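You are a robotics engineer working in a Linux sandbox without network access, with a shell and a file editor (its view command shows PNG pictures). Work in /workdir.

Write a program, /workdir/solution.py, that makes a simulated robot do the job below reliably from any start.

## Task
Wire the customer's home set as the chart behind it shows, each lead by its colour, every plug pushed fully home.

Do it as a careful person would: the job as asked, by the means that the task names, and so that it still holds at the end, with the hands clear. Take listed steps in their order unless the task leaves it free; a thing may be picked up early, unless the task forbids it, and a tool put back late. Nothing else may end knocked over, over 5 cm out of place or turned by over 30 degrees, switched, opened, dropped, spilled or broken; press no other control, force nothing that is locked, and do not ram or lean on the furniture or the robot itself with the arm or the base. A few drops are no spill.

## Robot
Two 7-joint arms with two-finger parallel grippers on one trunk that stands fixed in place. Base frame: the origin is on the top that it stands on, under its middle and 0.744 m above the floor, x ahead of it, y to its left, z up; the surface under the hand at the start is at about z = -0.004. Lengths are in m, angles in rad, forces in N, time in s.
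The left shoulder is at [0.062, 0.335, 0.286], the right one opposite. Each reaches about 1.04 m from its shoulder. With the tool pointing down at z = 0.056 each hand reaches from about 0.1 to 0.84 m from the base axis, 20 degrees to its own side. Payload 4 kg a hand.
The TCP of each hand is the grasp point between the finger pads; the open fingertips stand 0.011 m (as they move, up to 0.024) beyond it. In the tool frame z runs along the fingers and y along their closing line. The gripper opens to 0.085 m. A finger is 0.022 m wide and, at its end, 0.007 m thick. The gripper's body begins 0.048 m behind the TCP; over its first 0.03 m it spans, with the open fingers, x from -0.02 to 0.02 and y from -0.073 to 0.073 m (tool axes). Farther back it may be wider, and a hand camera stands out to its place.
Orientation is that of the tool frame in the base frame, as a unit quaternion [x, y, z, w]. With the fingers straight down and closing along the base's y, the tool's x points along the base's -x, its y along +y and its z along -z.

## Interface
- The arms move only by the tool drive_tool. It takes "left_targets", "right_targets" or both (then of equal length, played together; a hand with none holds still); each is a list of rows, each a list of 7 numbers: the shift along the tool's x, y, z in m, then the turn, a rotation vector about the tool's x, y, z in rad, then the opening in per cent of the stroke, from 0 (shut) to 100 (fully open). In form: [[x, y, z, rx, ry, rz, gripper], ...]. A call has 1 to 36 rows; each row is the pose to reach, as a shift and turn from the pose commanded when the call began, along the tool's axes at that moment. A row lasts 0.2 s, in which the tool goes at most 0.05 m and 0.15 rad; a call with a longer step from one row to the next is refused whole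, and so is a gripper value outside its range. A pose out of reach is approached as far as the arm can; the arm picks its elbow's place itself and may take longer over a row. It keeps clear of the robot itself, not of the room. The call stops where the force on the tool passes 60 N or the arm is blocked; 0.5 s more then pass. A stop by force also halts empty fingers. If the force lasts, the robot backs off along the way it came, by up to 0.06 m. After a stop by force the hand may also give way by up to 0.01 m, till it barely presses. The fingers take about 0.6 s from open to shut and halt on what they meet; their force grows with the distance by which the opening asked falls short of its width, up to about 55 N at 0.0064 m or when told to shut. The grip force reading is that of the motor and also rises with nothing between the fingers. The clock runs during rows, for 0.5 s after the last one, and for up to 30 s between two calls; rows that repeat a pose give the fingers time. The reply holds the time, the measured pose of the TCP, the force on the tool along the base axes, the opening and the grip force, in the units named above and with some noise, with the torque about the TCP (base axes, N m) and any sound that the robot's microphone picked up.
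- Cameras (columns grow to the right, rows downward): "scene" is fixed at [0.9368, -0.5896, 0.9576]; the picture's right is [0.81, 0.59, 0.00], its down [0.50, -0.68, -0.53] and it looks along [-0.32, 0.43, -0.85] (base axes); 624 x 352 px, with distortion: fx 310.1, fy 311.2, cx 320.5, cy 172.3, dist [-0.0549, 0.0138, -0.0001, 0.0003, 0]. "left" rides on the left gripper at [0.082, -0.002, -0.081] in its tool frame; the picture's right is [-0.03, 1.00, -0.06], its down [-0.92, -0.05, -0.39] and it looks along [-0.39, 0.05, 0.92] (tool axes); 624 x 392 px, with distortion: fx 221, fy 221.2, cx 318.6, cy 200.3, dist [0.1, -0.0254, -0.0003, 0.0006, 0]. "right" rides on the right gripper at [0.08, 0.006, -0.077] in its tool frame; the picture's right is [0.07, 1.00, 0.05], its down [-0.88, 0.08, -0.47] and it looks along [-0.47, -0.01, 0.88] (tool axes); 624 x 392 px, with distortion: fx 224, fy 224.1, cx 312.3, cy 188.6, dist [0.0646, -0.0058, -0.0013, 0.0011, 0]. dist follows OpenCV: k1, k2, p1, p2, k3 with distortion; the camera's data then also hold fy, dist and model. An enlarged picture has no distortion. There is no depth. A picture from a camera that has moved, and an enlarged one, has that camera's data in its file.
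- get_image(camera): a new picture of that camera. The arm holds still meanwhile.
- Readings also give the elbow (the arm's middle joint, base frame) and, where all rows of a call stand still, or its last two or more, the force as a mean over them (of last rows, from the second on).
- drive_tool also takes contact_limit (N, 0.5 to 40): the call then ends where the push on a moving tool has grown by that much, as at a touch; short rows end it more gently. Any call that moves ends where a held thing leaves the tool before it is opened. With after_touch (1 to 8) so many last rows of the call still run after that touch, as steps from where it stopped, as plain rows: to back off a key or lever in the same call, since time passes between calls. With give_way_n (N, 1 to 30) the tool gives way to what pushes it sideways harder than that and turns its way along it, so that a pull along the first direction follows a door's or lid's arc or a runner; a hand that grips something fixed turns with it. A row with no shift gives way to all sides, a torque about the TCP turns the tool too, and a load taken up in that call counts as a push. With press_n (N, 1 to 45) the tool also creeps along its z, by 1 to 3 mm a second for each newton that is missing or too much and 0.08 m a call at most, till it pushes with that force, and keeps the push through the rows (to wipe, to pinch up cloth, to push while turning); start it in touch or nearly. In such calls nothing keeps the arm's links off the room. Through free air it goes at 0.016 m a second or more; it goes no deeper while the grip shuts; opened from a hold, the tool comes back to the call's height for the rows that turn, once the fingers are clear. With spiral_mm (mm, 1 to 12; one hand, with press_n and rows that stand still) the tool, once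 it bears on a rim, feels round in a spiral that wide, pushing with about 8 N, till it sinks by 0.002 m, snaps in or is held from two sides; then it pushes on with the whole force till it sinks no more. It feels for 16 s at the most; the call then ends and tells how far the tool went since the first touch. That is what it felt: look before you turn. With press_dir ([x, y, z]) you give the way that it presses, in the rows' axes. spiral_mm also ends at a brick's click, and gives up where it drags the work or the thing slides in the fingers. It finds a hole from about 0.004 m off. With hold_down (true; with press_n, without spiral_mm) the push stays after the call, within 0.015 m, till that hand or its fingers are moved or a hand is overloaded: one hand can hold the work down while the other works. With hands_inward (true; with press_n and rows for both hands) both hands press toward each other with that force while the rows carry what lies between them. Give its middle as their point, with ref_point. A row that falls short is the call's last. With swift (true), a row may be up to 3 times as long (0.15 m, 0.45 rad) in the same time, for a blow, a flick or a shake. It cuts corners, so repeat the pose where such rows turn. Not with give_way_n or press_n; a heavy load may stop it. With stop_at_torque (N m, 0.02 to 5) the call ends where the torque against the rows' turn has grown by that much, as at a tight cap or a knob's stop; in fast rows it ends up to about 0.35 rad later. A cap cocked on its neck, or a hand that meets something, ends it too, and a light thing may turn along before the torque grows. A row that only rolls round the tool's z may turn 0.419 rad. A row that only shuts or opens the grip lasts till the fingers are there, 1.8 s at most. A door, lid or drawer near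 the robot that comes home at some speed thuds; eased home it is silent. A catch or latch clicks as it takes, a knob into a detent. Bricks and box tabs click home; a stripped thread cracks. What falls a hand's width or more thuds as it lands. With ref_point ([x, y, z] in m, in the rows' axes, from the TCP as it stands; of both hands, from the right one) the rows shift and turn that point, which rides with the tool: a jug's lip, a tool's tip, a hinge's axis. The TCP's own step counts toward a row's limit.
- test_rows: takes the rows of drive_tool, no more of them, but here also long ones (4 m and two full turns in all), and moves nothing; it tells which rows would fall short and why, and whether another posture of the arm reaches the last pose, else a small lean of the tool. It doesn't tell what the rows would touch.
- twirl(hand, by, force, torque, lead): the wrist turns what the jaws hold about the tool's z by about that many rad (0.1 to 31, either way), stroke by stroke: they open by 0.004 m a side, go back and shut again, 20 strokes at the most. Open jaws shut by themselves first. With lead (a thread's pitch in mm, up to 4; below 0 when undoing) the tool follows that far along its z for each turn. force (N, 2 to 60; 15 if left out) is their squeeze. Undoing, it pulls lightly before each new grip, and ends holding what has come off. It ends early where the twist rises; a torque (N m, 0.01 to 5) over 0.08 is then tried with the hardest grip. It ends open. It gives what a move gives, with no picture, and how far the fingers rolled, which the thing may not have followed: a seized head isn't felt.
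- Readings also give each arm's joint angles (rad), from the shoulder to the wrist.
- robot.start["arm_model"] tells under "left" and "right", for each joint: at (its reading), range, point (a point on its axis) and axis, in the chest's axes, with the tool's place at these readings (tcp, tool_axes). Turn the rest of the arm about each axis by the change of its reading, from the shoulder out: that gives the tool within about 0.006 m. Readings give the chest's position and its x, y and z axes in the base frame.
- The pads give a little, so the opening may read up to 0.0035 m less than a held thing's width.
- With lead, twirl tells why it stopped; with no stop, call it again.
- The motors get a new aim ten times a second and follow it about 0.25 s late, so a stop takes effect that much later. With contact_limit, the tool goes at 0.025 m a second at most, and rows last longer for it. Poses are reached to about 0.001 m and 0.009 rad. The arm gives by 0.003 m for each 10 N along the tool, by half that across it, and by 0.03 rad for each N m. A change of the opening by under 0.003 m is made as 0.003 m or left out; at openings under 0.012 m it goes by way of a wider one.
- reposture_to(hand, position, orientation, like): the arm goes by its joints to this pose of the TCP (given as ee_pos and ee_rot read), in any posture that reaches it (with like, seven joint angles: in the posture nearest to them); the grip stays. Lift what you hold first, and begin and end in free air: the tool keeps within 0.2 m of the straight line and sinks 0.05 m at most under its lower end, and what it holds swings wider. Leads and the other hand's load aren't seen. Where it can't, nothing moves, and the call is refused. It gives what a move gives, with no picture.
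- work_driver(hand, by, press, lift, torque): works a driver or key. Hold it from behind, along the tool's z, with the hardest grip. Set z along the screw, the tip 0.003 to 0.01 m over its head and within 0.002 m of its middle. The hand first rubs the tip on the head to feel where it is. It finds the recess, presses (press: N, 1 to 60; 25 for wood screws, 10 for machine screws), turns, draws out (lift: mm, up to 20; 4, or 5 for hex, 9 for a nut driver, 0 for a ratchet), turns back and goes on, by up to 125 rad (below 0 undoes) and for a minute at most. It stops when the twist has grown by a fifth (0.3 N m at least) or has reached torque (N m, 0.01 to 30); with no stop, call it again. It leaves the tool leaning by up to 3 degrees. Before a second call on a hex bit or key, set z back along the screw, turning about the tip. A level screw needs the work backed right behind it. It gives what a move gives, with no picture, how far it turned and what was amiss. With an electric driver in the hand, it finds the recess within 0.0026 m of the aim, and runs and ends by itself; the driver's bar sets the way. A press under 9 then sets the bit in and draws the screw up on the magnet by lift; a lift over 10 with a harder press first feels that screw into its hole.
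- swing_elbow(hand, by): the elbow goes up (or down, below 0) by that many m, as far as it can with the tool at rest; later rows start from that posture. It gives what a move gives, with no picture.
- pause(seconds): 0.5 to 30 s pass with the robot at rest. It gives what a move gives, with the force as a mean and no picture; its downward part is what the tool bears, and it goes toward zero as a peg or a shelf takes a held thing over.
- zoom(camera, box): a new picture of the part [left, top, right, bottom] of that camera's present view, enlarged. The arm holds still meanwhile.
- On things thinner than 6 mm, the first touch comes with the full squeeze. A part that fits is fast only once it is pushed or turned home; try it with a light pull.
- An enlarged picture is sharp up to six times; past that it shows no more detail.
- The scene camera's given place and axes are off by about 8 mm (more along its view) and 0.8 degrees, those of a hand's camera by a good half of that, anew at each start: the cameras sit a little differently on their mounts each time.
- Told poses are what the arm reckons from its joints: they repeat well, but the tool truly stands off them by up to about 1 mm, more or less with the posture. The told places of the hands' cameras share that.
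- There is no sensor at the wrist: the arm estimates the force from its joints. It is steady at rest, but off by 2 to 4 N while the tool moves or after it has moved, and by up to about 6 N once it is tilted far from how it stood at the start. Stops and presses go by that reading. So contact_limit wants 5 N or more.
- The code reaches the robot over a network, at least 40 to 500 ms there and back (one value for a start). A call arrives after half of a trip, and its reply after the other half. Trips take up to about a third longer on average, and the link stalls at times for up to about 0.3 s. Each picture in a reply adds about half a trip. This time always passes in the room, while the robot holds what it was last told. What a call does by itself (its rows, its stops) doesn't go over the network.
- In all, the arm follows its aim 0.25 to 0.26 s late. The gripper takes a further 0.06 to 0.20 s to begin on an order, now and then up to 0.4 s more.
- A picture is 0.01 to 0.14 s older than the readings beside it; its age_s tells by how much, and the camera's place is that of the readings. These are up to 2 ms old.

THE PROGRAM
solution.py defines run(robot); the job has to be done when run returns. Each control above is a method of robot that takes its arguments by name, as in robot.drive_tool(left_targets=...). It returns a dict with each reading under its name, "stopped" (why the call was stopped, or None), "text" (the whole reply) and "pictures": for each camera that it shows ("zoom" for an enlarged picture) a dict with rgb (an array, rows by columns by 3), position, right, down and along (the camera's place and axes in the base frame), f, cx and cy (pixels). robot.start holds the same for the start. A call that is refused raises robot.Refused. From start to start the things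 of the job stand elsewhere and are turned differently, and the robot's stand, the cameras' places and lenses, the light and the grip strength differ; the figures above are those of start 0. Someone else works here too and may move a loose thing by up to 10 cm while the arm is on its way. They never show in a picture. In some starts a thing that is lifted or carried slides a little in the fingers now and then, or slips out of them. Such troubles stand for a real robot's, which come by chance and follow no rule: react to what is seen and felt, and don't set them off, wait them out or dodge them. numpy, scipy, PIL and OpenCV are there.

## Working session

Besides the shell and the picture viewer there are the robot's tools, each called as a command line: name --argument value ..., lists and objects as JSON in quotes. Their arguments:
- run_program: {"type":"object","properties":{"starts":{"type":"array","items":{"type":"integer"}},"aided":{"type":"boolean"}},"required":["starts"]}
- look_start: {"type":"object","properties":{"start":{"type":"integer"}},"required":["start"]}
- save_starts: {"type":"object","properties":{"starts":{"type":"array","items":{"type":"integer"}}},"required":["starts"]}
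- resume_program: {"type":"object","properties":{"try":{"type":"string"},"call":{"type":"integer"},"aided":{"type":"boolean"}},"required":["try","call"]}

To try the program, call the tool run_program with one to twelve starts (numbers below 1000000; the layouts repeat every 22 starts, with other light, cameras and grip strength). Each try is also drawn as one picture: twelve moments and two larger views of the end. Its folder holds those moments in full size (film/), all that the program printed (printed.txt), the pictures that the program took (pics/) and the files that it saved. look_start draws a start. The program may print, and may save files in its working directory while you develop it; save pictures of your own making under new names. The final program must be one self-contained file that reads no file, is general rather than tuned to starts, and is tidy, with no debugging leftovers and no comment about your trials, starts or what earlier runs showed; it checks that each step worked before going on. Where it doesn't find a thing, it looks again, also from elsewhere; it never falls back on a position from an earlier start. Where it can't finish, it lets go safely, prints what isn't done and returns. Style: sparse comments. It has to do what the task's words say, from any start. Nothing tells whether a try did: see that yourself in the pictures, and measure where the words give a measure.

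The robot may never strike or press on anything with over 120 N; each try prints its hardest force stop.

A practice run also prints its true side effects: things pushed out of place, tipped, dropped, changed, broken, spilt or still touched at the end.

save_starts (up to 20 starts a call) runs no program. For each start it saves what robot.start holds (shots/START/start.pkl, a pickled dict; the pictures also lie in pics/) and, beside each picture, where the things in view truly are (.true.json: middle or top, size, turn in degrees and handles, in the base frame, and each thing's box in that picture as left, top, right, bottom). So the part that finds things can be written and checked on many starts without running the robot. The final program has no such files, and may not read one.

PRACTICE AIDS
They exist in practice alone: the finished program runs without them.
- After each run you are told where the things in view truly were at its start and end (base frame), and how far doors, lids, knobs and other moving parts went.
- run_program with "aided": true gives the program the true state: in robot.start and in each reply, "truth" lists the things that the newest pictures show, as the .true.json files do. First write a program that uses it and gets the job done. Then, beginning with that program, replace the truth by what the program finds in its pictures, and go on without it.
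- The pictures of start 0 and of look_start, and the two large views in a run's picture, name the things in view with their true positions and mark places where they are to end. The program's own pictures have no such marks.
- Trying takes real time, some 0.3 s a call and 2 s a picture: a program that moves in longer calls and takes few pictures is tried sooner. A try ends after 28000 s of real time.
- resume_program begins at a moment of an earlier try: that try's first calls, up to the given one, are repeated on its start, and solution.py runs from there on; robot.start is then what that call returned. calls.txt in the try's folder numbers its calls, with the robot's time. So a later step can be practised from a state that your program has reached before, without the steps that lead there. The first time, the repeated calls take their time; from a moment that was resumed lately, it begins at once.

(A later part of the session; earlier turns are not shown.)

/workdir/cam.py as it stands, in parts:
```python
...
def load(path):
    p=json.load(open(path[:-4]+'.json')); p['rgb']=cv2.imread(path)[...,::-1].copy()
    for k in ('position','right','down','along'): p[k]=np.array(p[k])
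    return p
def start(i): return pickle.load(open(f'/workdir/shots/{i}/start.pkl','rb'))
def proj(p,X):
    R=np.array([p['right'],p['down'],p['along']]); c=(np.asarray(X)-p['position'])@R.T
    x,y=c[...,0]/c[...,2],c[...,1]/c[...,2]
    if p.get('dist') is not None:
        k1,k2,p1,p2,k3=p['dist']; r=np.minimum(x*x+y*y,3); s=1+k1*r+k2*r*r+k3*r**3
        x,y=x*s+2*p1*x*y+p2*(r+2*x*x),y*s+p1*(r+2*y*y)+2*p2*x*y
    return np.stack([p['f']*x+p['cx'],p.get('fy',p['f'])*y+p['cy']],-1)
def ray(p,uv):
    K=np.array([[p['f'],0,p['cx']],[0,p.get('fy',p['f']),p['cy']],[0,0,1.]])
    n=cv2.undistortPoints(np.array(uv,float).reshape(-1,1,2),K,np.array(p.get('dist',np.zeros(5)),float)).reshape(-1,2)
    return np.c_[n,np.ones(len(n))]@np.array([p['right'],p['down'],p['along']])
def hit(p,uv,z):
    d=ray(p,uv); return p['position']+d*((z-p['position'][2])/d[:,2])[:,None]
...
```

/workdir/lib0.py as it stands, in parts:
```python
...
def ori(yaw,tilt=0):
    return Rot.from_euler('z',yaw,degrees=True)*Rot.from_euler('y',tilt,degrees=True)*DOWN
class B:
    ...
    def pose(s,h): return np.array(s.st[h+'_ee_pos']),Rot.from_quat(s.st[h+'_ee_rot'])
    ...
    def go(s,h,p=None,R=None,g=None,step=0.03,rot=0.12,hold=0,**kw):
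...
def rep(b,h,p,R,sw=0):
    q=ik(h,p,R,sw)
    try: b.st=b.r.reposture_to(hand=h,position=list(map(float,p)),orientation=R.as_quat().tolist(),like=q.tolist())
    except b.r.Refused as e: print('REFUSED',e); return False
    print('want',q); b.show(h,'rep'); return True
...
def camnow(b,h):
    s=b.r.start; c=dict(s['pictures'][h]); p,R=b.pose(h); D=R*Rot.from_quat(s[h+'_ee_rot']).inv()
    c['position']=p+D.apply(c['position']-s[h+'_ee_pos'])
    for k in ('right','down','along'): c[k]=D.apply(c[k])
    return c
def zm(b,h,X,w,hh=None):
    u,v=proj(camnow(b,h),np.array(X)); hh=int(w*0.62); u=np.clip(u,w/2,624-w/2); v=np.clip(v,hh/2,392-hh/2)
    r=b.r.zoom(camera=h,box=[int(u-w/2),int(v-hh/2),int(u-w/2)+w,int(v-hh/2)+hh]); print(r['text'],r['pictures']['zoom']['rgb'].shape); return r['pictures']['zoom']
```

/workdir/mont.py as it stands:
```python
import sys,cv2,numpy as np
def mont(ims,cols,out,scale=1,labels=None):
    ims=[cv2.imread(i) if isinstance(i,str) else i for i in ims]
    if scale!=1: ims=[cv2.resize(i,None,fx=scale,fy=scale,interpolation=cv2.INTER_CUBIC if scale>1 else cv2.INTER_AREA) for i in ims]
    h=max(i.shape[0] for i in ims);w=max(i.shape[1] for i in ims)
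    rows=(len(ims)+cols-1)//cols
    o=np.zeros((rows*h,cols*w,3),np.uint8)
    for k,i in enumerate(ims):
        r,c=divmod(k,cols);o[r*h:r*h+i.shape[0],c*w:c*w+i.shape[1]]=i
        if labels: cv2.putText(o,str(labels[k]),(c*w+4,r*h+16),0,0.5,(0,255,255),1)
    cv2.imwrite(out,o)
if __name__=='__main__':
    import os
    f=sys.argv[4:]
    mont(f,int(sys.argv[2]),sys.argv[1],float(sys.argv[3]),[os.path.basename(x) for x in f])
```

resume_program --try "008_start20" --call 15 --aided true

```text
start 20: the program ran to its end; ended at 46 s after 17 calls; force stops 0; side effects: none; picture: runs/009_start20/film.png
truly, at the start (base frame, m): green lead middle [0.917, -0.271, -0.009]; green plug middle [0.809, -0.281, 0.001], turned 72.0 degrees; green plug middle [0.815, -0.225, 0.001], turned 95.0 degrees; black lead middle [0.74, -0.415, -0.003]; black plug middle [0.632, -0.491, 0.001], turned 114.0 degrees; black plug middle [0.635, -0.384, 0.001], turned 101.0 degrees; red lead middle [0.743, -0.06, -0.003]; red plug middle [0.649, -0.026, 0.001], turned 41.0 degrees; red plug middle [0.658, 0.03, 0.001], turned 52.0 degrees; yellow lead middle [0.754, 0.14, -0.003]; yellow plug middle [0.64, 0.114, 0.001], turned 95.0 degrees; yellow plug middle [0.654, 0.171, 0.001], turned 68.0 degrees; blue lead middle [0.745, -0.188, -0.003]; blue plug middle [0.671, -0.24, 0.001], turned 49.0 degrees; blue plug middle [0.631, -0.175, 0.001], turned 78.0 degrees; white lead middle [0.773, 0.256, -0.002]
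truly, at the end (base frame, m): green lead middle [0.917, -0.271, -0.009]; green plug middle [0.809, -0.281, 0.001], turned 72.0 degrees; green plug middle [0.815, -0.225, 0.001], turned 95.0 degrees; black lead middle [0.74, -0.415, -0.003]; black plug middle [0.632, -0.491, 0.001], turned 114.0 degrees; black plug middle [0.635, -0.384, 0.001], turned 101.0 degrees; red lead middle [0.743, -0.06, -0.003]; red plug middle [0.649, -0.026, 0.001], turned 41.0 degrees; red plug middle [0.658, 0.03, 0.001], turned 52.0 degrees; yellow lead middle [0.754, 0.14, -0.003]; yellow plug middle [0.64, 0.114, 0.001], turned 95.0 degrees; yellow plug middle [0.654, 0.171, 0.001], turned 68.0 degrees; blue lead middle [0.745, -0.188, -0.003]; white lead middle [0.773, 0.256, -0.002]; white plug middle [0.656, 0.238, 0.001], turned 113.0 degrees; white plug middle [0.685, 0.227, 0.001], turned 108.0 degrees
dict_keys(['stopped', 'text', 'clock', 'left_ee_pos', 'left_ee_rot', 'left_force', 'left_ft_torque', 'left_grip_width', 'left_grip_force', 'left_joint angles', 'left_elbow', 'right_ee_pos', 'right_ee_rot', 'right_force', 'right_ft_torque', 'right_grip_width', 'right_grip_force', 'right_joint angles', 'right_elbow', 'chest position', 'chest axes', 'truth', 'pictures', 'arm_model']) dict_keys([])
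6.18 times; it has an f, cx and cy of its own (388, 624, 3)
want [-0.1216  0.8782 -0.      1.3265 -0.0141  0.8503  0.1304]
rep right 24.3 [0.6602, -0.4001, 0.0599] F [1.4, 2.1, -1.0] w 0.0853 0.0 q [-0.129, 0.88, -0.005, 1.326, -0.014, 0.848, 0.134] E [0.3809, -0.377, 0.554] None
6.06 times; it has an f, cx and cy of its own (388, 624, 3)
want [ 0.4387  0.8607 -0.      1.2508  0.0455  0.9515 -0.4636]
rep right 27.3 [0.6199, -0.0795, 0.0895] F [3.6, 1.7, 0.7] w 0.0853 0.1 q [0.452, 0.859, 0.028, 1.257, 0.019, 0.944, -0.447] E [0.349, -0.196, 0.561] None
4.22 times; it has an f, cx and cy of its own (388, 624, 3)
want [-0.1365  0.5386 -0.      1.3496 -0.042   0.9944  0.1548]
rep right 30.3 [0.6499, -0.3996, 0.2505] F [2.6, 3.3, -0.1] w 0.0853 0.1 q [-0.155, 0.539, -0.026, 1.347, -0.028, 0.997, 0.15] E [0.2729, -0.3689, 0.6471] None
want [ 0.      1.1349 -0.      0.8816  0.      0.6016 -0.    ]
rep right 33.2 [0.8392, -0.3518, 0.1141] F [2.0, 2.2, -2.5] w 0.0853 0.1 q [-0.023, 0.991, 0.016, 0.99, -0.019, 0.696, 0.031] E [0.4121, -0.3442, 0.5161] stopped (right hand): the arm was blocked (upper arm on something outside); the commanded pose is now the measured one
True
 left 34.9 [0.5501, 0.1999, 0.4003] F [0.0, 0.2, 1.0] w 0.0853 0.0 q [0.07, 0.518, -0.393, 0.902, 0.19, 1.752, 2.759] E [0.2659, 0.3209, 0.6521] None
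want [ 0.1568  0.5292  0.      1.346   0.0305  1.0941 -0.1685]
rep left 44.1 [0.6201, 0.2498, 0.2498] F [-0.9, 0.0, 1.6] w 0.0853 0.1 q [0.171, 0.531, 0.023, 1.346, 0.023, 1.094, -0.155] E [0.2713, 0.2991, 0.6491] None
want [ 0.1463  0.7656 -0.      1.4182  0.0166  0.8715 -0.1565]
rep left 45.6 [0.6303, 0.2503, 0.0996] F [0.0, 0.6, 2.4] w 0.0853 0.0 q [0.152, 0.766, 0.014, 1.419, 0.003, 0.869, -0.143] E [0.349, 0.2911, 0.589] None
5.22 times; it has an f, cx and cy of its own (388, 624, 3)
5.25 times; it has an f, cx and cy of its own (388, 624, 3)
```

```bash
cd /workdir; d=$(ls -d runs/* | tail -1); grep -v -e want -e '^rep' $d/printed.txt | cut -c1-360 | head -12; python3 mont.py v/a.png 3 1 $(ls $d/pics/*zoom.png) $(ls $d/pics/*left.png | tail -1)
```

```text
dict_keys(['stopped', 'text', 'clock', 'left_ee_pos', 'left_ee_rot', 'left_force', 'left_ft_torque', 'left_grip_width', 'left_grip_force', 'left_joint angles', 'left_elbow', 'right_ee_pos', 'right_ee_rot', 'right_force', 'right_ft_torque', 'right_grip_width', 'right_grip_force', 'right_joint angles', 'right_elbow', 'chest position', 'chest axes', 'truth', 'p
6.18 times; it has an f, cx and cy of its own (388, 624, 3)
6.06 times; it has an f, cx and cy of its own (388, 624, 3)
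4.22 times; it has an f, cx and cy of its own (388, 624, 3)
True
 left 34.9 [0.5501, 0.1999, 0.4003] F [0.0, 0.2, 1.0] w 0.0853 0.0 q [0.07, 0.518, -0.393, 0.902, 0.19, 1.752, 2.759] E [0.2659, 0.3209, 0.6521] None
5.22 times; it has an f, cx and cy of its own (388, 624, 3)
5.25 times; it has an f, cx and cy of its own (388, 624, 3)
```

View /workdir/v/a.png

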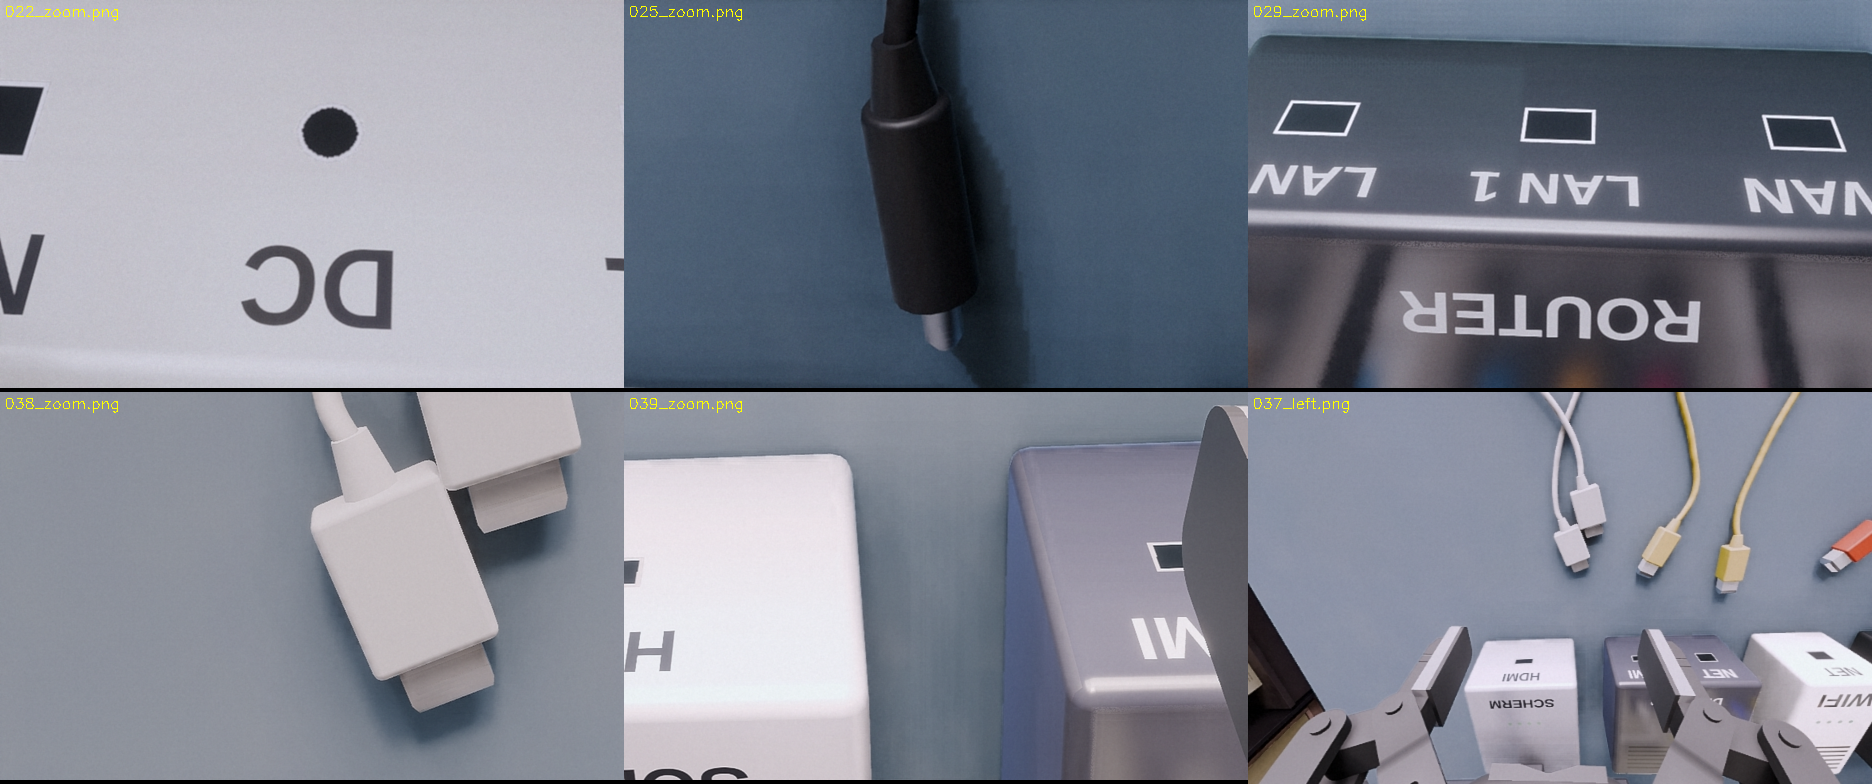

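```bash
cd /workdir; cat > ba0.py <<'E'
from cam import *
import glob,itertools
from scipy.spatial.transform import Rotation as Rot
from scipy.optimize import least_squares
np.set_printoptions(precision=4,suppress=True,linewidth=200)
def axes(p): return np.array([p['right'],p['down'],p['along']]).T
def fix(p,x):
    q=dict(p); A=axes(p); q['position']=p['position']+A@x[:3]; A=A@Rot.from_rotvec(x[3:]).as_matrix()
    q['right'],q['down'],q['along']=A.T; return q
def ba(P,verbose=True):
    sift=cv2.SIFT_create(contrastThreshold=0.02); F=[]
    for p in P:
        k,d=sift.detectAndCompute(cv2.cvtColor(p['rgb'],cv2.COLOR_RGB2GRAY),None)
        F.append((ray(p,np.array([a.pt for a in k])+OFF)@axes(p),d))
    M=[]
    for i,j in itertools.combinations(range(len(P)),2):
        if np.linalg.norm(P[i]['position']-P[j]['position'])<0.02: continue
        m=[a for a,b in cv2.BFMatcher().knnMatch(F[i][1],F[j][1],k=2) if a.distance<0.75*b.distance]
        M+=[(i,j,*F[i][0][a.queryIdx],*F[j][0][a.trainIdx]) for a in m]
    M=np.array(M); A=np.array([axes(p) for p in P]); C=np.array([p['position'] for p in P]); f=np.array([p['f'] for p in P])
    def res(x,M):
        i,j=M[:,0].astype(int),M[:,1].astype(int); c=C+A@x[:3]; R=A@Rot.from_rotvec(x[3:]).as_matrix()
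        a=np.einsum('nij,nj->ni',R[i],M[:,2:5]); b=np.einsum('nij,nj->ni',R[j],M[:,5:8]); t=c[j]-c[i]
        e=(np.cross(a,b)*t).sum(1)
        ga=np.einsum('nji,nj->ni',R[i],np.cross(b,t))[:,:2]/f[i,None]; gb=np.einsum('nji,nj->ni',R[j],np.cross(t,a))[:,:2]/f[j,None]
        return e/np.sqrt((ga**2).sum(1)+(gb**2).sum(1))
    x=np.zeros(6)
    for gate in (8,2,1):
        K=M[np.abs(res(x,M))<gate]
        s=least_squares(lambda x:np.r_[res(x,K)/0.3,x/0.01],x,loss='soft_l1'); x=s.x
    if verbose: print(len(M),len(K),np.std(res(x,K)).round(3),x*1000,1000*np.sqrt(np.diag(np.linalg.inv(s.jac.T@s.jac))))
    return x
OFF=0.25
def tri(obs):
    A=0;b=0
    for p,uv in obs:
        d=ray(p,[np.array(uv)+0.5])[0]; d/=np.linalg.norm(d); M=(np.eye(3)-np.outer(d,d))*p['f']**2; A=A+M; b=b+M@p['position']
    X=np.linalg.solve(A,b); return X,[np.round(proj(p,X)-0.5-uv,1) for p,uv in obs]
if __name__=='__main__':
    fs=[f for f in sorted(glob.glob('runs/00[89]*/pics/*.png')) if 'left' not in f and 'scene' not in f and 0<int(f.split('/')[-1][:3])<32]
    P={f.split('/')[-1][:3]:load(f) for f in fs}; print(P.keys())
    x=ba(list(P.values())); P={k:fix(p,x) for k,p in P.items()}
    print('DC',tri([(P['022'],(330,132)),(P['015'],(334.5,273.5)),(P['019'],(283.5,348))]))
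    print('NET',tri([(P['015'],(289,272.5)),(P['019'],(225,346))]))
    print('LAN1',tri([(P['029'],(311,125.5)),(P['015'],(153,271))]))
    print('LAN2',tri([(P['029'],(69,118)),(P['015'],(98,270))]))
    print(hit(P['016'],[(296,530),(346,541),(269,624),(318,636),(264,662),(302,672),(330,501)],0.007))
    print(hit(P['029'],[(20,36),(620,54)],-0.005))
    d=ray(P['029'],[(276,108),(348,110),(274,140),(348,144),(311,125.5),(69,118),(556,133),(311,232)]); c=P['029']['position']; print(c+d*((0.5685-c[0])/d[:,0])[:,None])
E
python3 ba0.py; cat shots/20/pics/000_scene.true.json | python3 -c "
import json,sys
for t in json.load(sys.stdin)['things']:
  if 'blue' in t['name']: print(t)"
```

```text
dict_keys(['005', '006', '008', '011', '015', '016', '017', '019', '021', '022', '024', '025', '028', '029'])
2197 225 0.41 [-0.2023  0.4039  0.573   1.2156 -1.3921 -4.1818] [9.9462 1.1836 0.5066 1.0592 0.5822 0.4899]
DC (array([ 0.5923, -0.2404,  0.0257]), [array([0.1, 0.2]), array([-0.8, -0.4]), array([ 0.1, -0.2])])
NET (array([ 0.5889, -0.2002,  0.0248]), [array([-0.1, -0.1]), array([0.1, 0.1])])
LAN1 (array([ 0.5823, -0.0787,  0.0251]), [array([-0.1,  0.2]), array([ 0.4, -0.5])])
LAN2 (array([ 0.5811, -0.0331,  0.027 ]), [array([-0.1,  0.1]), array([ 0.2, -0.2])])
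[[ 0.5395 -0.1773  0.007 ]
 [ 0.5375 -0.1911  0.007 ]
 [ 0.5114 -0.1716  0.007 ]
 [ 0.5091 -0.1853  0.007 ]
 [ 0.5001 -0.1709  0.007 ]
 [ 0.498  -0.1816  0.007 ]
 [ 0.5486 -0.1859  0.007 ]]
[[ 0.5773 -0.0121 -0.005 ]
 [ 0.5849 -0.1453 -0.005 ]]
[[ 0.5685 -0.0706  0.0011]
 [ 0.5685 -0.0865 -0.0002]
 [ 0.5685 -0.0712  0.0119]
 [ 0.5685 -0.0866  0.0113]
 [ 0.5685 -0.0786  0.0062]
 [ 0.5685 -0.0278  0.0102]
 [ 0.5685 -0.132   0.002 ]
 [ 0.5685 -0.0802  0.0366]]
{'name': 'blue lead', 'centre': [0.745, -0.188, -0.003], 'corners': [[0.785, -0.124, -0.003], [0.652, -0.179, 0.001], [0.7, -0.261, -0.001], [0.806, -0.175, -0.003]], 'top_z': 0.001, 'box': [301, 218, 355, 251]}
{'name': 'blue plug', 'centre': [0.671, -0.24, 0.001], 'size': [0.014, 0.012, 0.048], 'yaw': 49.0, 'tilt': 90, 'foot_top_z': [-0.005, 0.007], 'box': [296, 228, 303, 243]}
{'name': 'blue plug', 'centre': [0.631, -0.175, 0.001], 'size': [0.014, 0.012, 0.048], 'yaw': 78.0, 'tilt': 90, 'foot_top_z': [-0.005, 0.007], 'box': [294, 208, 307, 219]}
```

```bash
cd /workdir; for n in 015_right 016_zoom 017_zoom 019_right; do cat runs/008_start20/pics/$n.json; echo; done; ls runs/009_start20/pics/; cat runs/009_start20/pics/022_zoom.json
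```

```text
{"position": [0.6767, -0.1996, 0.2159], "right": [0.0739, -0.9972, -0.0113], "down": [-0.9923, -0.0747, 0.0983], "along": [-0.0989, 0.0039, -0.9951], "f": 215.2, "cx": 293.3, "cy": 198.0, "fy": 215.2, "dist": [0.0775, -0.022, 0.0021, 0.0015, 0], "model": "radial", "age_s": 0.038}
{"position": [0.6767, -0.1996, 0.2159], "right": [0.0739, -0.9972, -0.0113], "down": [-0.9923, -0.0747, 0.0983], "along": [-0.0989, 0.004, -0.9951], "f": 810.6, "cx": 406.1, "cy": 112.6, "age_s": 0.028}
{"position": [0.6767, -0.1996, 0.2159], "right": [0.0739, -0.9972, -0.0113], "down": [-0.9923, -0.0747, 0.0983], "along": [-0.0989, 0.0039, -0.9951], "f": 807.5, "cx": 154.5, "cy": 242.5, "age_s": 0.04}
{"position": [0.7327, -0.2399, 0.1444], "right": [0.071, -0.9972, -0.0261], "down": [-0.9597, -0.0755, 0.2708], "along": [-0.2721, 0.0058, -0.9622], "f": 215.2, "cx": 293.3, "cy": 198.0, "fy": 215.2, "dist": [0.0775, -0.022, 0.0021, 0.0015, 0], "model": "radial", "age_s": 0.037}
020_left.json
020_left.png
021_right.json
021_right.png
022_zoom.json
022_zoom.png
024_right.json
024_right.png
025_zoom.json
025_zoom.png
028_right.json
028_right.png
029_zoom.json
029_zoom.png
037_left.json
037_left.png
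038_zoom.json
038_zoom.png
039_zoom.json
039_zoom.png
{"position": [0.7324, -0.2398, 0.1443], "right": [0.0713, -0.9972, -0.0256], "down": [-0.96, -0.0755, 0.2697], "along": [-0.2709, 0.0053, -0.9626], "f": 1329.6, "cx": 386.2, "cy": -765.5, "age_s": 0.026}
```

```bash
cd /workdir; python3 -c "
from ba0 import *
x=np.array([-0.2023,0.4039,0.573,1.2156,-1.3921,-4.1818])/1000
p=fix(load('runs/008_start20/pics/016_zoom.png'),x)
H=hit(p,np.array([(296,528),(346,539),(269,624),(318,636),(264,662),(302,673),(330,501)])-[0,388],0.006); print(H)
a=np.radians(168); M=np.array([[np.cos(a),np.sin(a)],[-np.sin(a),np.cos(a)]]); print((H[:,:2]-[0.631,-0.175])@M.T)
p=fix(load('runs/009_start20/pics/029_zoom.png'),x)
n=np.array([1,0.057,0]); d=ray(p,[(276,108),(348,110),(274,140),(348,144),(311,125.5),(69,118),(556,133),(311,232)]); c=p['position']; print(c+d*((([0.5823,-0.0787,0]-c)@n)/(d@n))[:,None])
"
cat lib0.py > solution.py; cat >> solution.py <<'E'
def tr(r,c):
    for t in r.get('truth',[]):
        if t['name']==c+' plug': print('   truth',t['centre'],t['yaw'],t['tilt'],t['foot_top_z'])
def run(robot):
    b=B(robot); h='right'
    robot.start['pictures'].update({c:robot.get_image(camera=c)['pictures'][c] for c in ('right',)})
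    b.go(h,[0.72,-0.33,0.06],ori(180,12),g=18)
    b.go(h,[0.72,-0.33,0.03]); b.go(h,[0.72,-0.33,0.01],contact_limit=6,step=0.001)
    z=b.pose(h)[0][2]
    b.go(h,[0.72,-0.33,0.06],g=35)
    R=ori(168,12); a=np.radians(168); d=np.array([np.cos(a),np.sin(a),0])
    G=np.array([0.631,-0.175,0.001])-0.009*d
    T=G-R.apply([0,0,0.021]); T[2]=z+0.001
    rep(b,h,T+[0,0,0.04],R)
    zm(b,h,G+0.009*d,150)
    b.go(h,T,step=0.015); zm(b,h,G+0.009*d,150)
    b.go(h,g=0); zm(b,h,G+0.009*d,150)
    b.go(h,T+[0.01,0,0.03],step=0.01); zm(b,h,G+0.009*d+[0.01,0,0.03],150)
    tr(robot.get_image(camera='scene'),'blue')
    R=ori(183.3,12); a=np.radians(183.3); d=np.array([np.cos(a),np.sin(a),0])
    S=np.array([0.5797,-0.0335,0.0251])
    G=S-0.04*d; T=G-R.apply([0,0,0.021]); T[2]=z+0.001+0.024
    b.go(h,T,R,step=0.015)
    zm(b,h,G+0.02*d,150)
    tr(robot.get_image(camera=h),'blue')
    robot.zoom(camera='scene',box=[250,150,410,240])
E
```

```text
[[ 0.6462 -0.1702  0.006 ]
 [ 0.6444 -0.1834  0.006 ]
 [ 0.6201 -0.1647  0.006 ]
 [ 0.618  -0.1779  0.006 ]
 [ 0.6098 -0.164   0.006 ]
 [ 0.6076 -0.1743  0.006 ]
 [ 0.654  -0.1786  0.006 ]]
[[-0.0139 -0.0079]
 [-0.0148  0.0055]
 [ 0.0127 -0.0078]
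 [ 0.0121  0.0055]
 [ 0.023  -0.0063]
 [ 0.023   0.0042]
 [-0.0232 -0.0013]]
[[ 0.5819 -0.0715  0.0199]
 [ 0.5827 -0.0856  0.0198]
 [ 0.5819 -0.072   0.0295]
 [ 0.5827 -0.0857  0.03  ]
 [ 0.5823 -0.0786  0.0249]
 [ 0.5797 -0.0324  0.025 ]
 [ 0.5849 -0.1249  0.0249]
 [ 0.5824 -0.08    0.0521]]
```

resume_program --try "008_start20" --call 15 --aided true

```text
start 20: the program ran to its end; ended at 40 s after 18 calls; force stops 0; side effects: home blue lead b is still touched; picture: runs/010_start20/film.png
truly, at the start (base frame, m): green lead middle [0.917, -0.271, -0.009]; green plug middle [0.809, -0.281, 0.001], turned 72.0 degrees; green plug middle [0.815, -0.225, 0.001], turned 95.0 degrees; black lead middle [0.74, -0.415, -0.003]; black plug middle [0.632, -0.491, 0.001], turned 114.0 degrees; black plug middle [0.635, -0.384, 0.001], turned 101.0 degrees; red lead middle [0.743, -0.06, -0.003]; red plug middle [0.649, -0.026, 0.001], turned 41.0 degrees; red plug middle [0.658, 0.03, 0.001], turned 52.0 degrees; yellow lead middle [0.754, 0.14, -0.003]; yellow plug middle [0.64, 0.114, 0.001], turned 95.0 degrees; yellow plug middle [0.654, 0.171, 0.001], turned 68.0 degrees; blue lead middle [0.745, -0.188, -0.003]; blue plug middle [0.671, -0.24, 0.001], turned 49.0 degrees; blue plug middle [0.631, -0.175, 0.001], turned 78.0 degrees; white lead middle [0.773, 0.256, -0.002]
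truly, at the end (base frame, m): green lead middle [0.917, -0.271, -0.009]; green plug middle [0.809, -0.281, 0.001], turned 72.0 degrees; green plug middle [0.815, -0.225, 0.001], turned 95.0 degrees; black lead middle [0.74, -0.415, -0.003]; black plug middle [0.632, -0.491, 0.001], turned 114.0 degrees; black plug middle [0.635, -0.384, 0.001], turned 101.0 degrees; red lead middle [0.743, -0.06, -0.003]; red plug middle [0.649, -0.026, 0.001], turned 41.0 degrees; red plug middle [0.658, 0.03, 0.001], turned 52.0 degrees; yellow lead middle [0.754, 0.14, -0.003]; yellow plug middle [0.64, 0.114, 0.001], turned 95.0 degrees; yellow plug middle [0.654, 0.171, 0.001], turned 68.0 degrees; blue lead middle [0.725, -0.093, 0.004]; blue plug middle [0.665, -0.234, 0.001], turned 108.0 degrees; blue plug middle [0.61, -0.032, 0.025], turned 93.0 degrees; white lead middle [0.773, 0.256, -0.002]
 right 23.5 [0.72, -0.3299, 0.0601] F [2.9, 2.6, -0.9] w 0.0157 0.0 q [-0.009, 0.927, -0.017, 1.236, 0.023, 0.775, -0.012] E [0.3961, -0.3381, 0.5382] None
 right 24.6 [0.7201, -0.3297, 0.0301] F [1.7, 2.1, 0.1] w 0.0157 0.0 q [-0.005, 0.97, -0.012, 1.251, 0.023, 0.714, -0.014] E [0.4069, -0.3371, 0.5239] None
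 right 28.1 [0.7204, -0.33, 0.0206] F [1.6, 2.6, 0.9] w 0.0157 0.1 q [-0.007, 0.986, -0.012, 1.253, 0.023, 0.698, -0.014] E [0.4109, -0.3382, 0.518] stopped in row 15 (right hand): the force on the tool changed by as much as was asked; the commanded pose now lies on the row's line, as far along as the tool got
 right 29.1 [0.7197, -0.3299, 0.0599] F [2.6, 2.8, -0.9] w 0.0296 0.1 q [-0.012, 0.922, -0.019, 1.25, 0.019, 0.759, -0.01] E [0.3949, -0.3389, 0.5399] None
want [ 0.3158  0.8132  0.      1.4918  0.1705  0.6618 -0.6507]
rep right 31.8 [0.6356, -0.176, 0.0616] F [3.0, 1.5, 0.3] w 0.0296 0.1 q [0.319, 0.815, 0.01, 1.487, 0.157, 0.667, -0.639] E [0.3519, -0.239, 0.5739] None
4.20 times; it has an f, cx and cy of its own (388, 624, 3)
 right 33.3 [0.6362, -0.1761, 0.0214] F [1.5, 2.1, -0.4] w 0.0296 0.2 q [0.325, 0.883, 0.021, 1.503, 0.161, 0.585, -0.649] E [0.3701, -0.2309, 0.553] None
4.21 times; it has an f, cx and cy of its own (388, 624, 3)
 right 34.7 [0.636, -0.1761, 0.0216] F [1.5, 2.1, -0.3] w 0.0145 54.7 q [0.325, 0.881, 0.021, 1.503, 0.161, 0.585, -0.649] E [0.3701, -0.2309, 0.553] None
4.21 times; it has an f, cx and cy of its own (388, 624, 3)
 right 36.3 [0.6449, -0.1757, 0.0517] F [3.6, 0.4, 0.7] w 0.0145 55.4 q [0.314, 0.846, 0.01, 1.454, 0.152, 0.667, -0.63] E [0.3611, -0.2379, 0.564] None
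4.21 times; it has an f, cx and cy of its own (388, 624, 3)
   truth [0.67, -0.241, 0.001] 51.0 90 [-0.005, 0.007]
   truth [0.64, -0.174, 0.031] 78.0 90 [0.025, 0.037]
 right 39.5 [0.615, -0.0322, 0.0451] F [1.6, 0.7, -0.9] w 0.0145 54.6 q [0.51, 0.901, -0.056, 1.36, 0.222, 0.705, -0.641] E [0.35, -0.174, 0.5469] None
4.22 times; it has an f, cx and cy of its own (388, 624, 3)
   truth [0.665, -0.234, 0.001] 108.0 90 [-0.005, 0.007]
   truth [0.61, -0.032, 0.025] 93.0 90 [0.019, 0.031]
```

```bash
cd /workdir; d=$(ls -d runs/* | tail -1); grep -v -e want -e times $d/printed.txt | cut -c1-100 | head -12; python3 mont.py v/a.png 3 1 $(ls $d/pics/*.png | tail -8)
```

```text
 right 23.5 [0.72, -0.3299, 0.0601] F [2.9, 2.6, -0.9] w 0.0157 0.0 q [-0.009, 0.927, -0.017, 1.236,
 right 24.6 [0.7201, -0.3297, 0.0301] F [1.7, 2.1, 0.1] w 0.0157 0.0 q [-0.005, 0.97, -0.012, 1.251,
 right 28.1 [0.7204, -0.33, 0.0206] F [1.6, 2.6, 0.9] w 0.0157 0.1 q [-0.007, 0.986, -0.012, 1.253, 
 right 29.1 [0.7197, -0.3299, 0.0599] F [2.6, 2.8, -0.9] w 0.0296 0.1 q [-0.012, 0.922, -0.019, 1.25
rep right 31.8 [0.6356, -0.176, 0.0616] F [3.0, 1.5, 0.3] w 0.0296 0.1 q [0.319, 0.815, 0.01, 1.487,
 right 33.3 [0.6362, -0.1761, 0.0214] F [1.5, 2.1, -0.4] w 0.0296 0.2 q [0.325, 0.883, 0.021, 1.503,
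 right 34.7 [0.636, -0.1761, 0.0216] F [1.5, 2.1, -0.3] w 0.0145 54.7 q [0.325, 0.881, 0.021, 1.503,
 right 36.3 [0.6449, -0.1757, 0.0517] F [3.6, 0.4, 0.7] w 0.0145 55.4 q [0.314, 0.846, 0.01, 1.454, 
   truth [0.67, -0.241, 0.001] 51.0 90 [-0.005, 0.007]
   truth [0.64, -0.174, 0.031] 78.0 90 [0.025, 0.037]
 right 39.5 [0.615, -0.0322, 0.0451] F [1.6, 0.7, -0.9] w 0.0145 54.6 q [0.51, 0.901, -0.056, 1.36, 
   truth [0.665, -0.234, 0.001] 108.0 90 [-0.005, 0.007]
```

View /workdir/v/a.png

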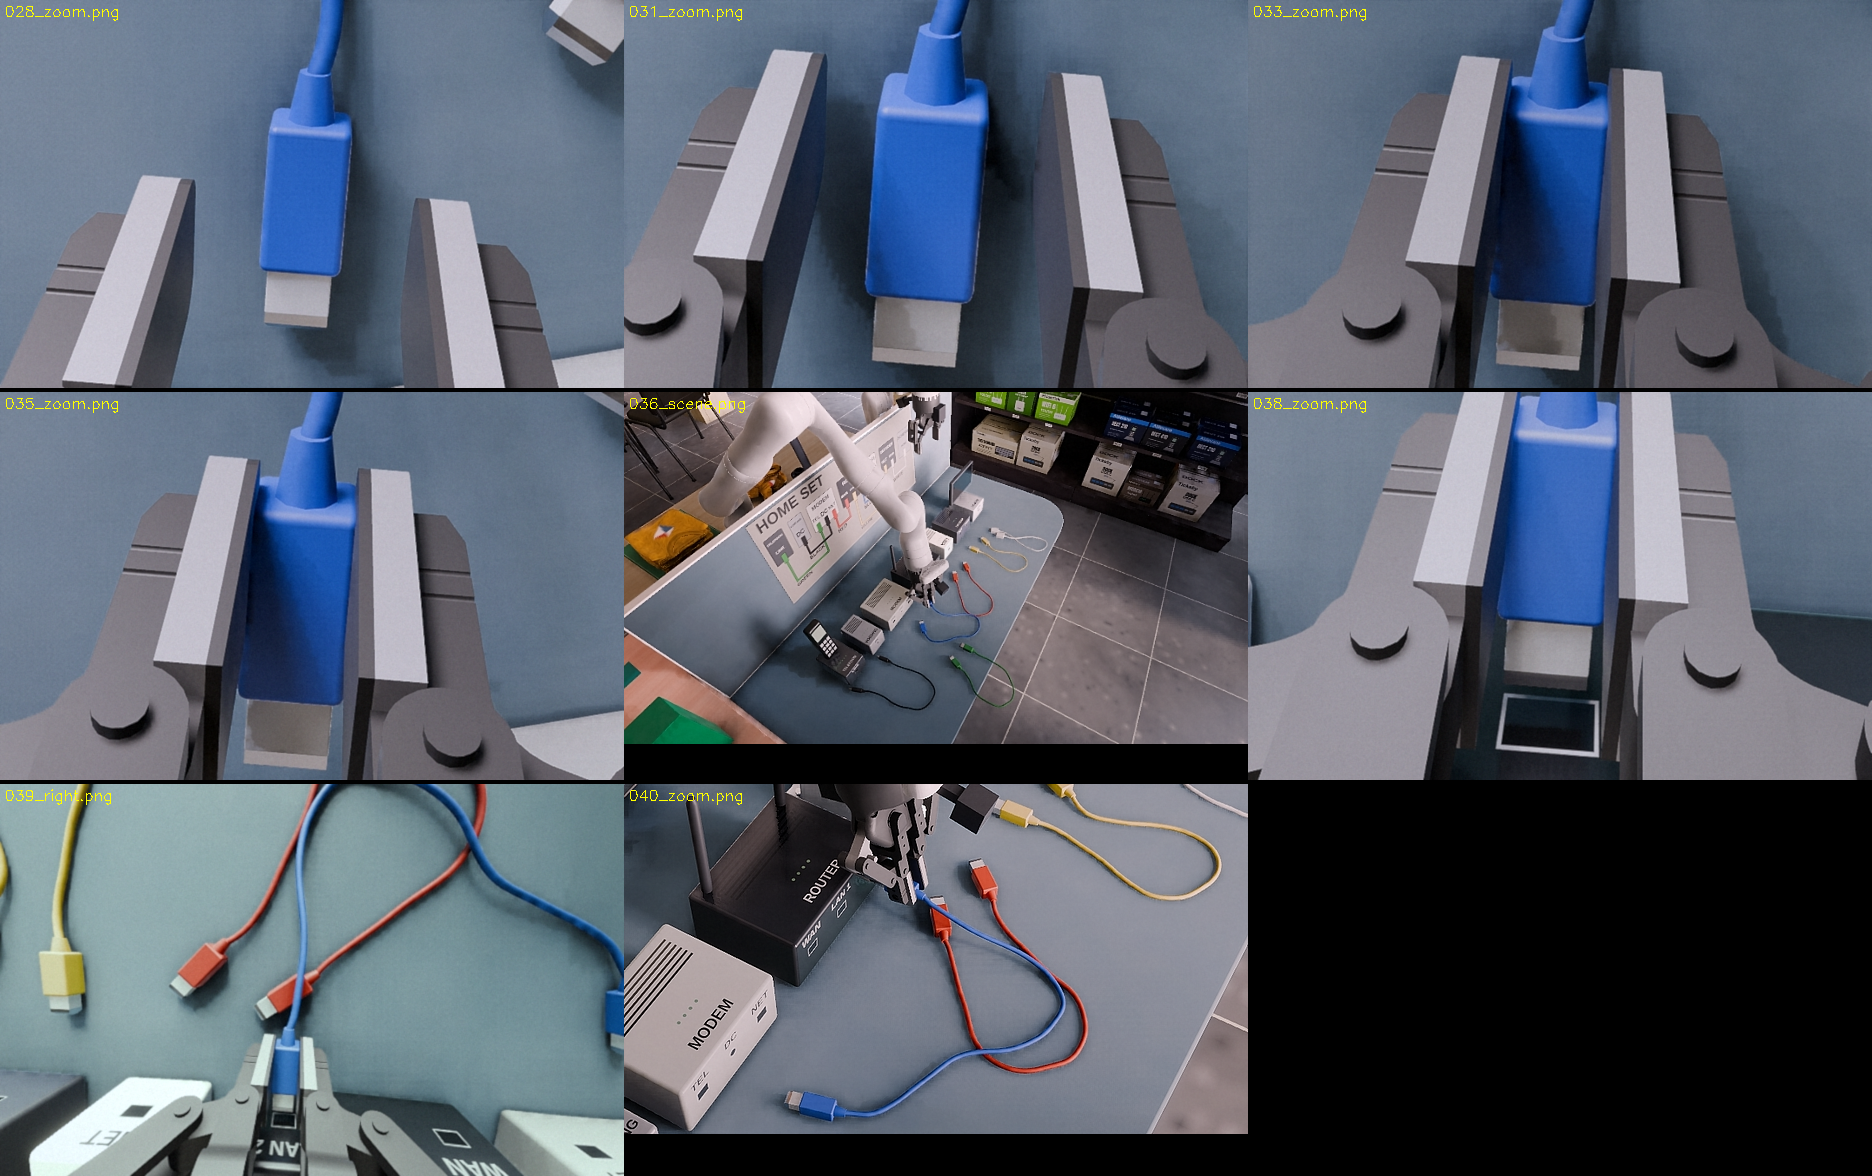

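```bash
cd /workdir; tail -4 runs/010_start20/calls.txt; cat >> lib0.py <<'E'
def tr(r,c):
    for t in r.get('truth',[]):
        if t['name']==c+' plug': print('   truth',t['centre'],t['yaw'],t['tilt'],t['foot_top_z'])
def extra(r): return [l for l in r['text'].split('\n') if not l.startswith(('left_','right_','clock','chest')) and 'joints allow' not in l]
def step(b,h,d,n=1,hold=2,**kw):
    p,R=b.pose(h); d=R.inv().apply(d)
    r=b.st=b.r.drive_tool(**{h+'_targets':[[*map(float,d*k/n),0,0,0,b.g[h]] for k in list(range(1,n+1))+[n]*hold]},**kw)
    print(r['clock'],r[h+'_ee_pos'],r[h+'_ee_rot'],r[h+'_force'],r[h+'_ft_torque'],r[h+'_grip_width'],extra(r)); return r
E
cat lib0.py > solution.py; cat >> solution.py <<'E'
def run(robot):
    b=B(robot); h='right'; b.g[h]=0
    robot.start['pictures'].update({c:robot.get_image(camera=c)['pictures'][c] for c in ('right',)})
    a=np.radians(183.3); d=np.array([np.cos(a),np.sin(a),0])
    def look():
        p,R=b.pose(h); u,v=proj(camnow(b,h),p+R.apply([-0.015,0,0.018]))
        r=robot.zoom(camera=h,box=[int(u-75),int(v-46),int(u+75),int(v+47)]); tr(r,'blue')
    for k in range(20):
        r=step(b,h,d*0.0015)
        if k in (7,11): look()
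        if np.linalg.norm(r[h+'_force'])>45: break
    look()
    robot.zoom(camera='scene',box=[300,150,360,184])
    for k in range(12):
        r=step(b,h,-d*0.0015)
        if r[h+'_force'][0]<-5: break
    look()
    b.g[h]=26; step(b,h,d*0); step(b,h,[0.01,0,0.03],2); look()
    robot.zoom(camera='scene',box=[300,150,360,184])
E
```

```text
30 39.5 s drive_tool
31 39.6 s zoom
32 39.8 s get_image
33 40.0 s zoom
```

resume_program --try "010_start20" --call 30 --aided true

```text
start 20: the program ran to its end; ended at 84 s after 42 calls; force stops 0; side effects: none; picture: runs/011_start20/film.png
truly, at the start (base frame, m): green lead middle [0.917, -0.271, -0.009]; green plug middle [0.809, -0.281, 0.001], turned 72.0 degrees; green plug middle [0.815, -0.225, 0.001], turned 95.0 degrees; black lead middle [0.74, -0.415, -0.003]; black plug middle [0.632, -0.491, 0.001], turned 114.0 degrees; black plug middle [0.635, -0.384, 0.001], turned 101.0 degrees; red lead middle [0.743, -0.06, -0.003]; red plug middle [0.649, -0.026, 0.001], turned 41.0 degrees; red plug middle [0.658, 0.03, 0.001], turned 52.0 degrees; yellow lead middle [0.754, 0.14, -0.003]; yellow plug middle [0.64, 0.114, 0.001], turned 95.0 degrees; yellow plug middle [0.654, 0.171, 0.001], turned 68.0 degrees; blue lead middle [0.745, -0.188, -0.003]; blue plug middle [0.671, -0.24, 0.001], turned 49.0 degrees; blue plug middle [0.631, -0.175, 0.001], turned 78.0 degrees; white lead middle [0.773, 0.256, -0.002]
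truly, at the end (base frame, m): green lead middle [0.917, -0.271, -0.009]; green plug middle [0.809, -0.281, 0.001], turned 72.0 degrees; green plug middle [0.815, -0.225, 0.001], turned 95.0 degrees; black lead middle [0.74, -0.415, -0.003]; black plug middle [0.632, -0.491, 0.001], turned 114.0 degrees; black plug middle [0.635, -0.384, 0.001], turned 101.0 degrees; red lead middle [0.743, -0.06, -0.003]; red plug middle [0.649, -0.026, 0.001], turned 41.0 degrees; red plug middle [0.658, 0.03, 0.001], turned 52.0 degrees; yellow lead middle [0.754, 0.14, -0.003]; yellow plug middle [0.64, 0.114, 0.001], turned 95.0 degrees; yellow plug middle [0.654, 0.171, 0.001], turned 68.0 degrees; blue lead middle [0.715, -0.09, 0.004]; blue plug middle [0.665, -0.231, 0.001], turned 109.0 degrees; blue plug middle [0.593, -0.034, 0.027], turned 94.0 degrees; white lead middle [0.773, 0.256, -0.002]
, 0.0473] [0.993, 0.029, 0.112, -0.004] [9.6, 2.3, 0.1] [-0.32, -0.02, -0.04] 0.0145 ['heard: snap']
59.7 [0.5975, -0.0337, 0.0474] [0.993, 0.029, 0.114, -0.005] [11.4, 3.0, -0.7] [-0.31, -0.09, -0.05] 0.0145 []
60.9 [0.5974, -0.0338, 0.0476] [0.993, 0.029, 0.117, -0.006] [14.8, 3.8, -2.3] [-0.26, -0.24, -0.04] 0.0145 []
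62.2 [0.5972, -0.0338, 0.0477] [0.992, 0.029, 0.119, -0.006] [17.5, 3.9, -3.1] [-0.25, -0.28, -0.04] 0.0145 []
63.4 [0.5971, -0.0338, 0.0478] [0.992, 0.029, 0.122, -0.006] [19.7, 4.0, -4.5] [-0.22, -0.39, -0.05] 0.0145 []
64.6 [0.5972, -0.0339, 0.0478] [0.992, 0.029, 0.122, -0.007] [20.8, 4.6, -3.9] [-0.21, -0.4, -0.05] 0.0145 []
   truth [0.665, -0.231, 0.001] 109.0 90 [-0.005, 0.007]
   truth [0.593, -0.034, 0.027] 93.0 90 [0.021, 0.034]
66.2 [0.5972, -0.0339, 0.0477] [0.992, 0.029, 0.122, -0.006] [19.2, 3.7, -3.2] [-0.22, -0.4, -0.03] 0.0145 []
67.4 [0.5973, -0.0339, 0.0477] [0.992, 0.029, 0.12, -0.005] [16.9, 3.5, -2.2] [-0.27, -0.33, -0.04] 0.0145 []
68.7 [0.5973, -0.0338, 0.0477] [0.992, 0.029, 0.119, -0.004] [14.5, 3.3, -1.4] [-0.3, -0.3, -0.02] 0.0145 []
69.9 [0.5974, -0.0338, 0.0476] [0.993, 0.03, 0.117, -0.004] [10.6, 2.3, -0.1] [-0.29, -0.25, -0.02] 0.0145 []
71.1 [0.5975, -0.0338, 0.0475] [0.993, 0.03, 0.116, -0.003] [9.1, 1.4, 0.6] [-0.3, -0.21, -0.03] 0.0145 []
72.3 [0.5977, -0.0337, 0.0476] [0.993, 0.029, 0.111, -0.004] [8.1, 1.8, 0.4] [-0.28, 0.03, -0.07] 0.0145 []
73.6 [0.5978, -0.0337, 0.0476] [0.994, 0.03, 0.11, -0.004] [6.0, 1.8, 1.2] [-0.3, 0.09, -0.08] 0.0145 []
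74.8 [0.598, -0.0336, 0.0474] [0.994, 0.03, 0.107, -0.003] [2.9, 1.0, 2.9] [-0.35, 0.22, -0.07] 0.0145 []
76.1 [0.598, -0.0335, 0.0474] [0.994, 0.03, 0.105, -0.002] [1.4, -0.1, 3.7] [-0.37, 0.3, -0.04] 0.0145 []
77.3 [0.5981, -0.0335, 0.0473] [0.994, 0.031, 0.104, -0.002] [-1.1, -0.5, 4.9] [-0.38, 0.36, -0.02] 0.0145 []
78.5 [0.5982, -0.0334, 0.0472] [0.994, 0.031, 0.102, -0.002] [-3.3, -0.9, 5.8] [-0.39, 0.43, 0.01] 0.0145 []
79.7 [0.5982, -0.0333, 0.0469] [0.994, 0.032, 0.1, -0.002] [-7.1, -2.0, 7.4] [-0.37, 0.44, 0.0] 0.0145 []
   truth [0.665, -0.231, 0.001] 109.0 90 [-0.005, 0.007]
   truth [0.593, -0.034, 0.027] 94.0 92 [0.019, 0.034]
82.0 [0.5981, -0.0333, 0.0468] [0.994, 0.032, 0.102, -0.002] [2.7, 2.1, -0.7] [-0.27, 0.32, -0.09] 0.022 []
83.4 [0.6126, -0.0324, 0.0752] [0.994, 0.031, 0.105, -0.005] [1.1, 1.2, 0.1] [-0.28, 0.11, -0.1] 0.022 []
   truth [0.665, -0.231, 0.001] 109.0 90 [-0.005, 0.007]
   truth [0.593, -0.034, 0.027] 94.0 92 [0.02, 0.034]
```

```bash
cd /workdir; d=$(ls -d runs/* | tail -1); cat $d/printed.txt | cut -c1-200 | head -14; python3 mont.py v/a.png 4 0.75 $(ls $d/pics/*zoom.png | tail -8)
```

```text
40.9 [0.6139, -0.0311, 0.0456] [0.994, 0.028, 0.106, -0.003] [1.6, 0.6, 0.0] [-0.05, 0.12, -0.04] 0.0145 []
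42.1 [0.6115, -0.0316, 0.0455] [0.994, 0.028, 0.106, -0.003] [1.7, 1.1, 0.0] [-0.14, 0.16, 0.02] 0.0145 []
43.3 [0.6109, -0.0321, 0.0456] [0.994, 0.028, 0.106, -0.003] [2.5, 1.4, 0.3] [-0.17, 0.31, -0.05] 0.0145 []
44.6 [0.6095, -0.0322, 0.0455] [0.994, 0.028, 0.106, -0.003] [2.5, 2.2, 0.6] [-0.34, 0.22, -0.09] 0.0145 []
45.8 [0.6087, -0.0327, 0.0465] [0.994, 0.028, 0.108, -0.003] [5.0, 2.4, 1.3] [-0.38, 0.23, -0.11] 0.0145 []
47.0 [0.6078, -0.033, 0.0469] [0.994, 0.028, 0.107, -0.002] [4.4, 0.6, 2.1] [-0.33, 0.22, -0.1] 0.0145 []
48.2 [0.6068, -0.0331, 0.0467] [0.994, 0.028, 0.108, -0.003] [5.1, 0.7, 0.9] [-0.17, 0.06, -0.08] 0.0145 []
49.5 [0.6044, -0.0331, 0.0467] [0.994, 0.028, 0.108, -0.003] [5.4, 0.7, 1.1] [-0.25, 0.19, -0.02] 0.0145 []
   truth [0.665, -0.232, 0.001] 108.0 90 [-0.005, 0.007]
   truth [0.599, -0.033, 0.027] 93.0 92 [0.02, 0.034]
50.9 [0.604, -0.0332, 0.0468] [0.994, 0.028, 0.109, -0.003] [6.4, 1.2, 0.7] [-0.23, 0.19, -0.04] 0.0145 []
52.1 [0.6037, -0.0334, 0.0471] [0.994, 0.027, 0.11, -0.003] [8.2, 1.3, 0.9] [-0.27, 0.23, -0.08] 0.0145 []
53.4 [0.6029, -0.0335, 0.047] [0.993, 0.027, 0.111, -0.003] [9.6, 1.5, -0.6] [-0.29, 0.12, -0.05] 0.0145 []
54.6 [0.6024, -0.0334, 0.0472] [0.993, 0.026, 0.113, -0.004] [10.7, 2.4, -0.7] [-0.27, 0.05, -0.1] 0.0145 []
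```

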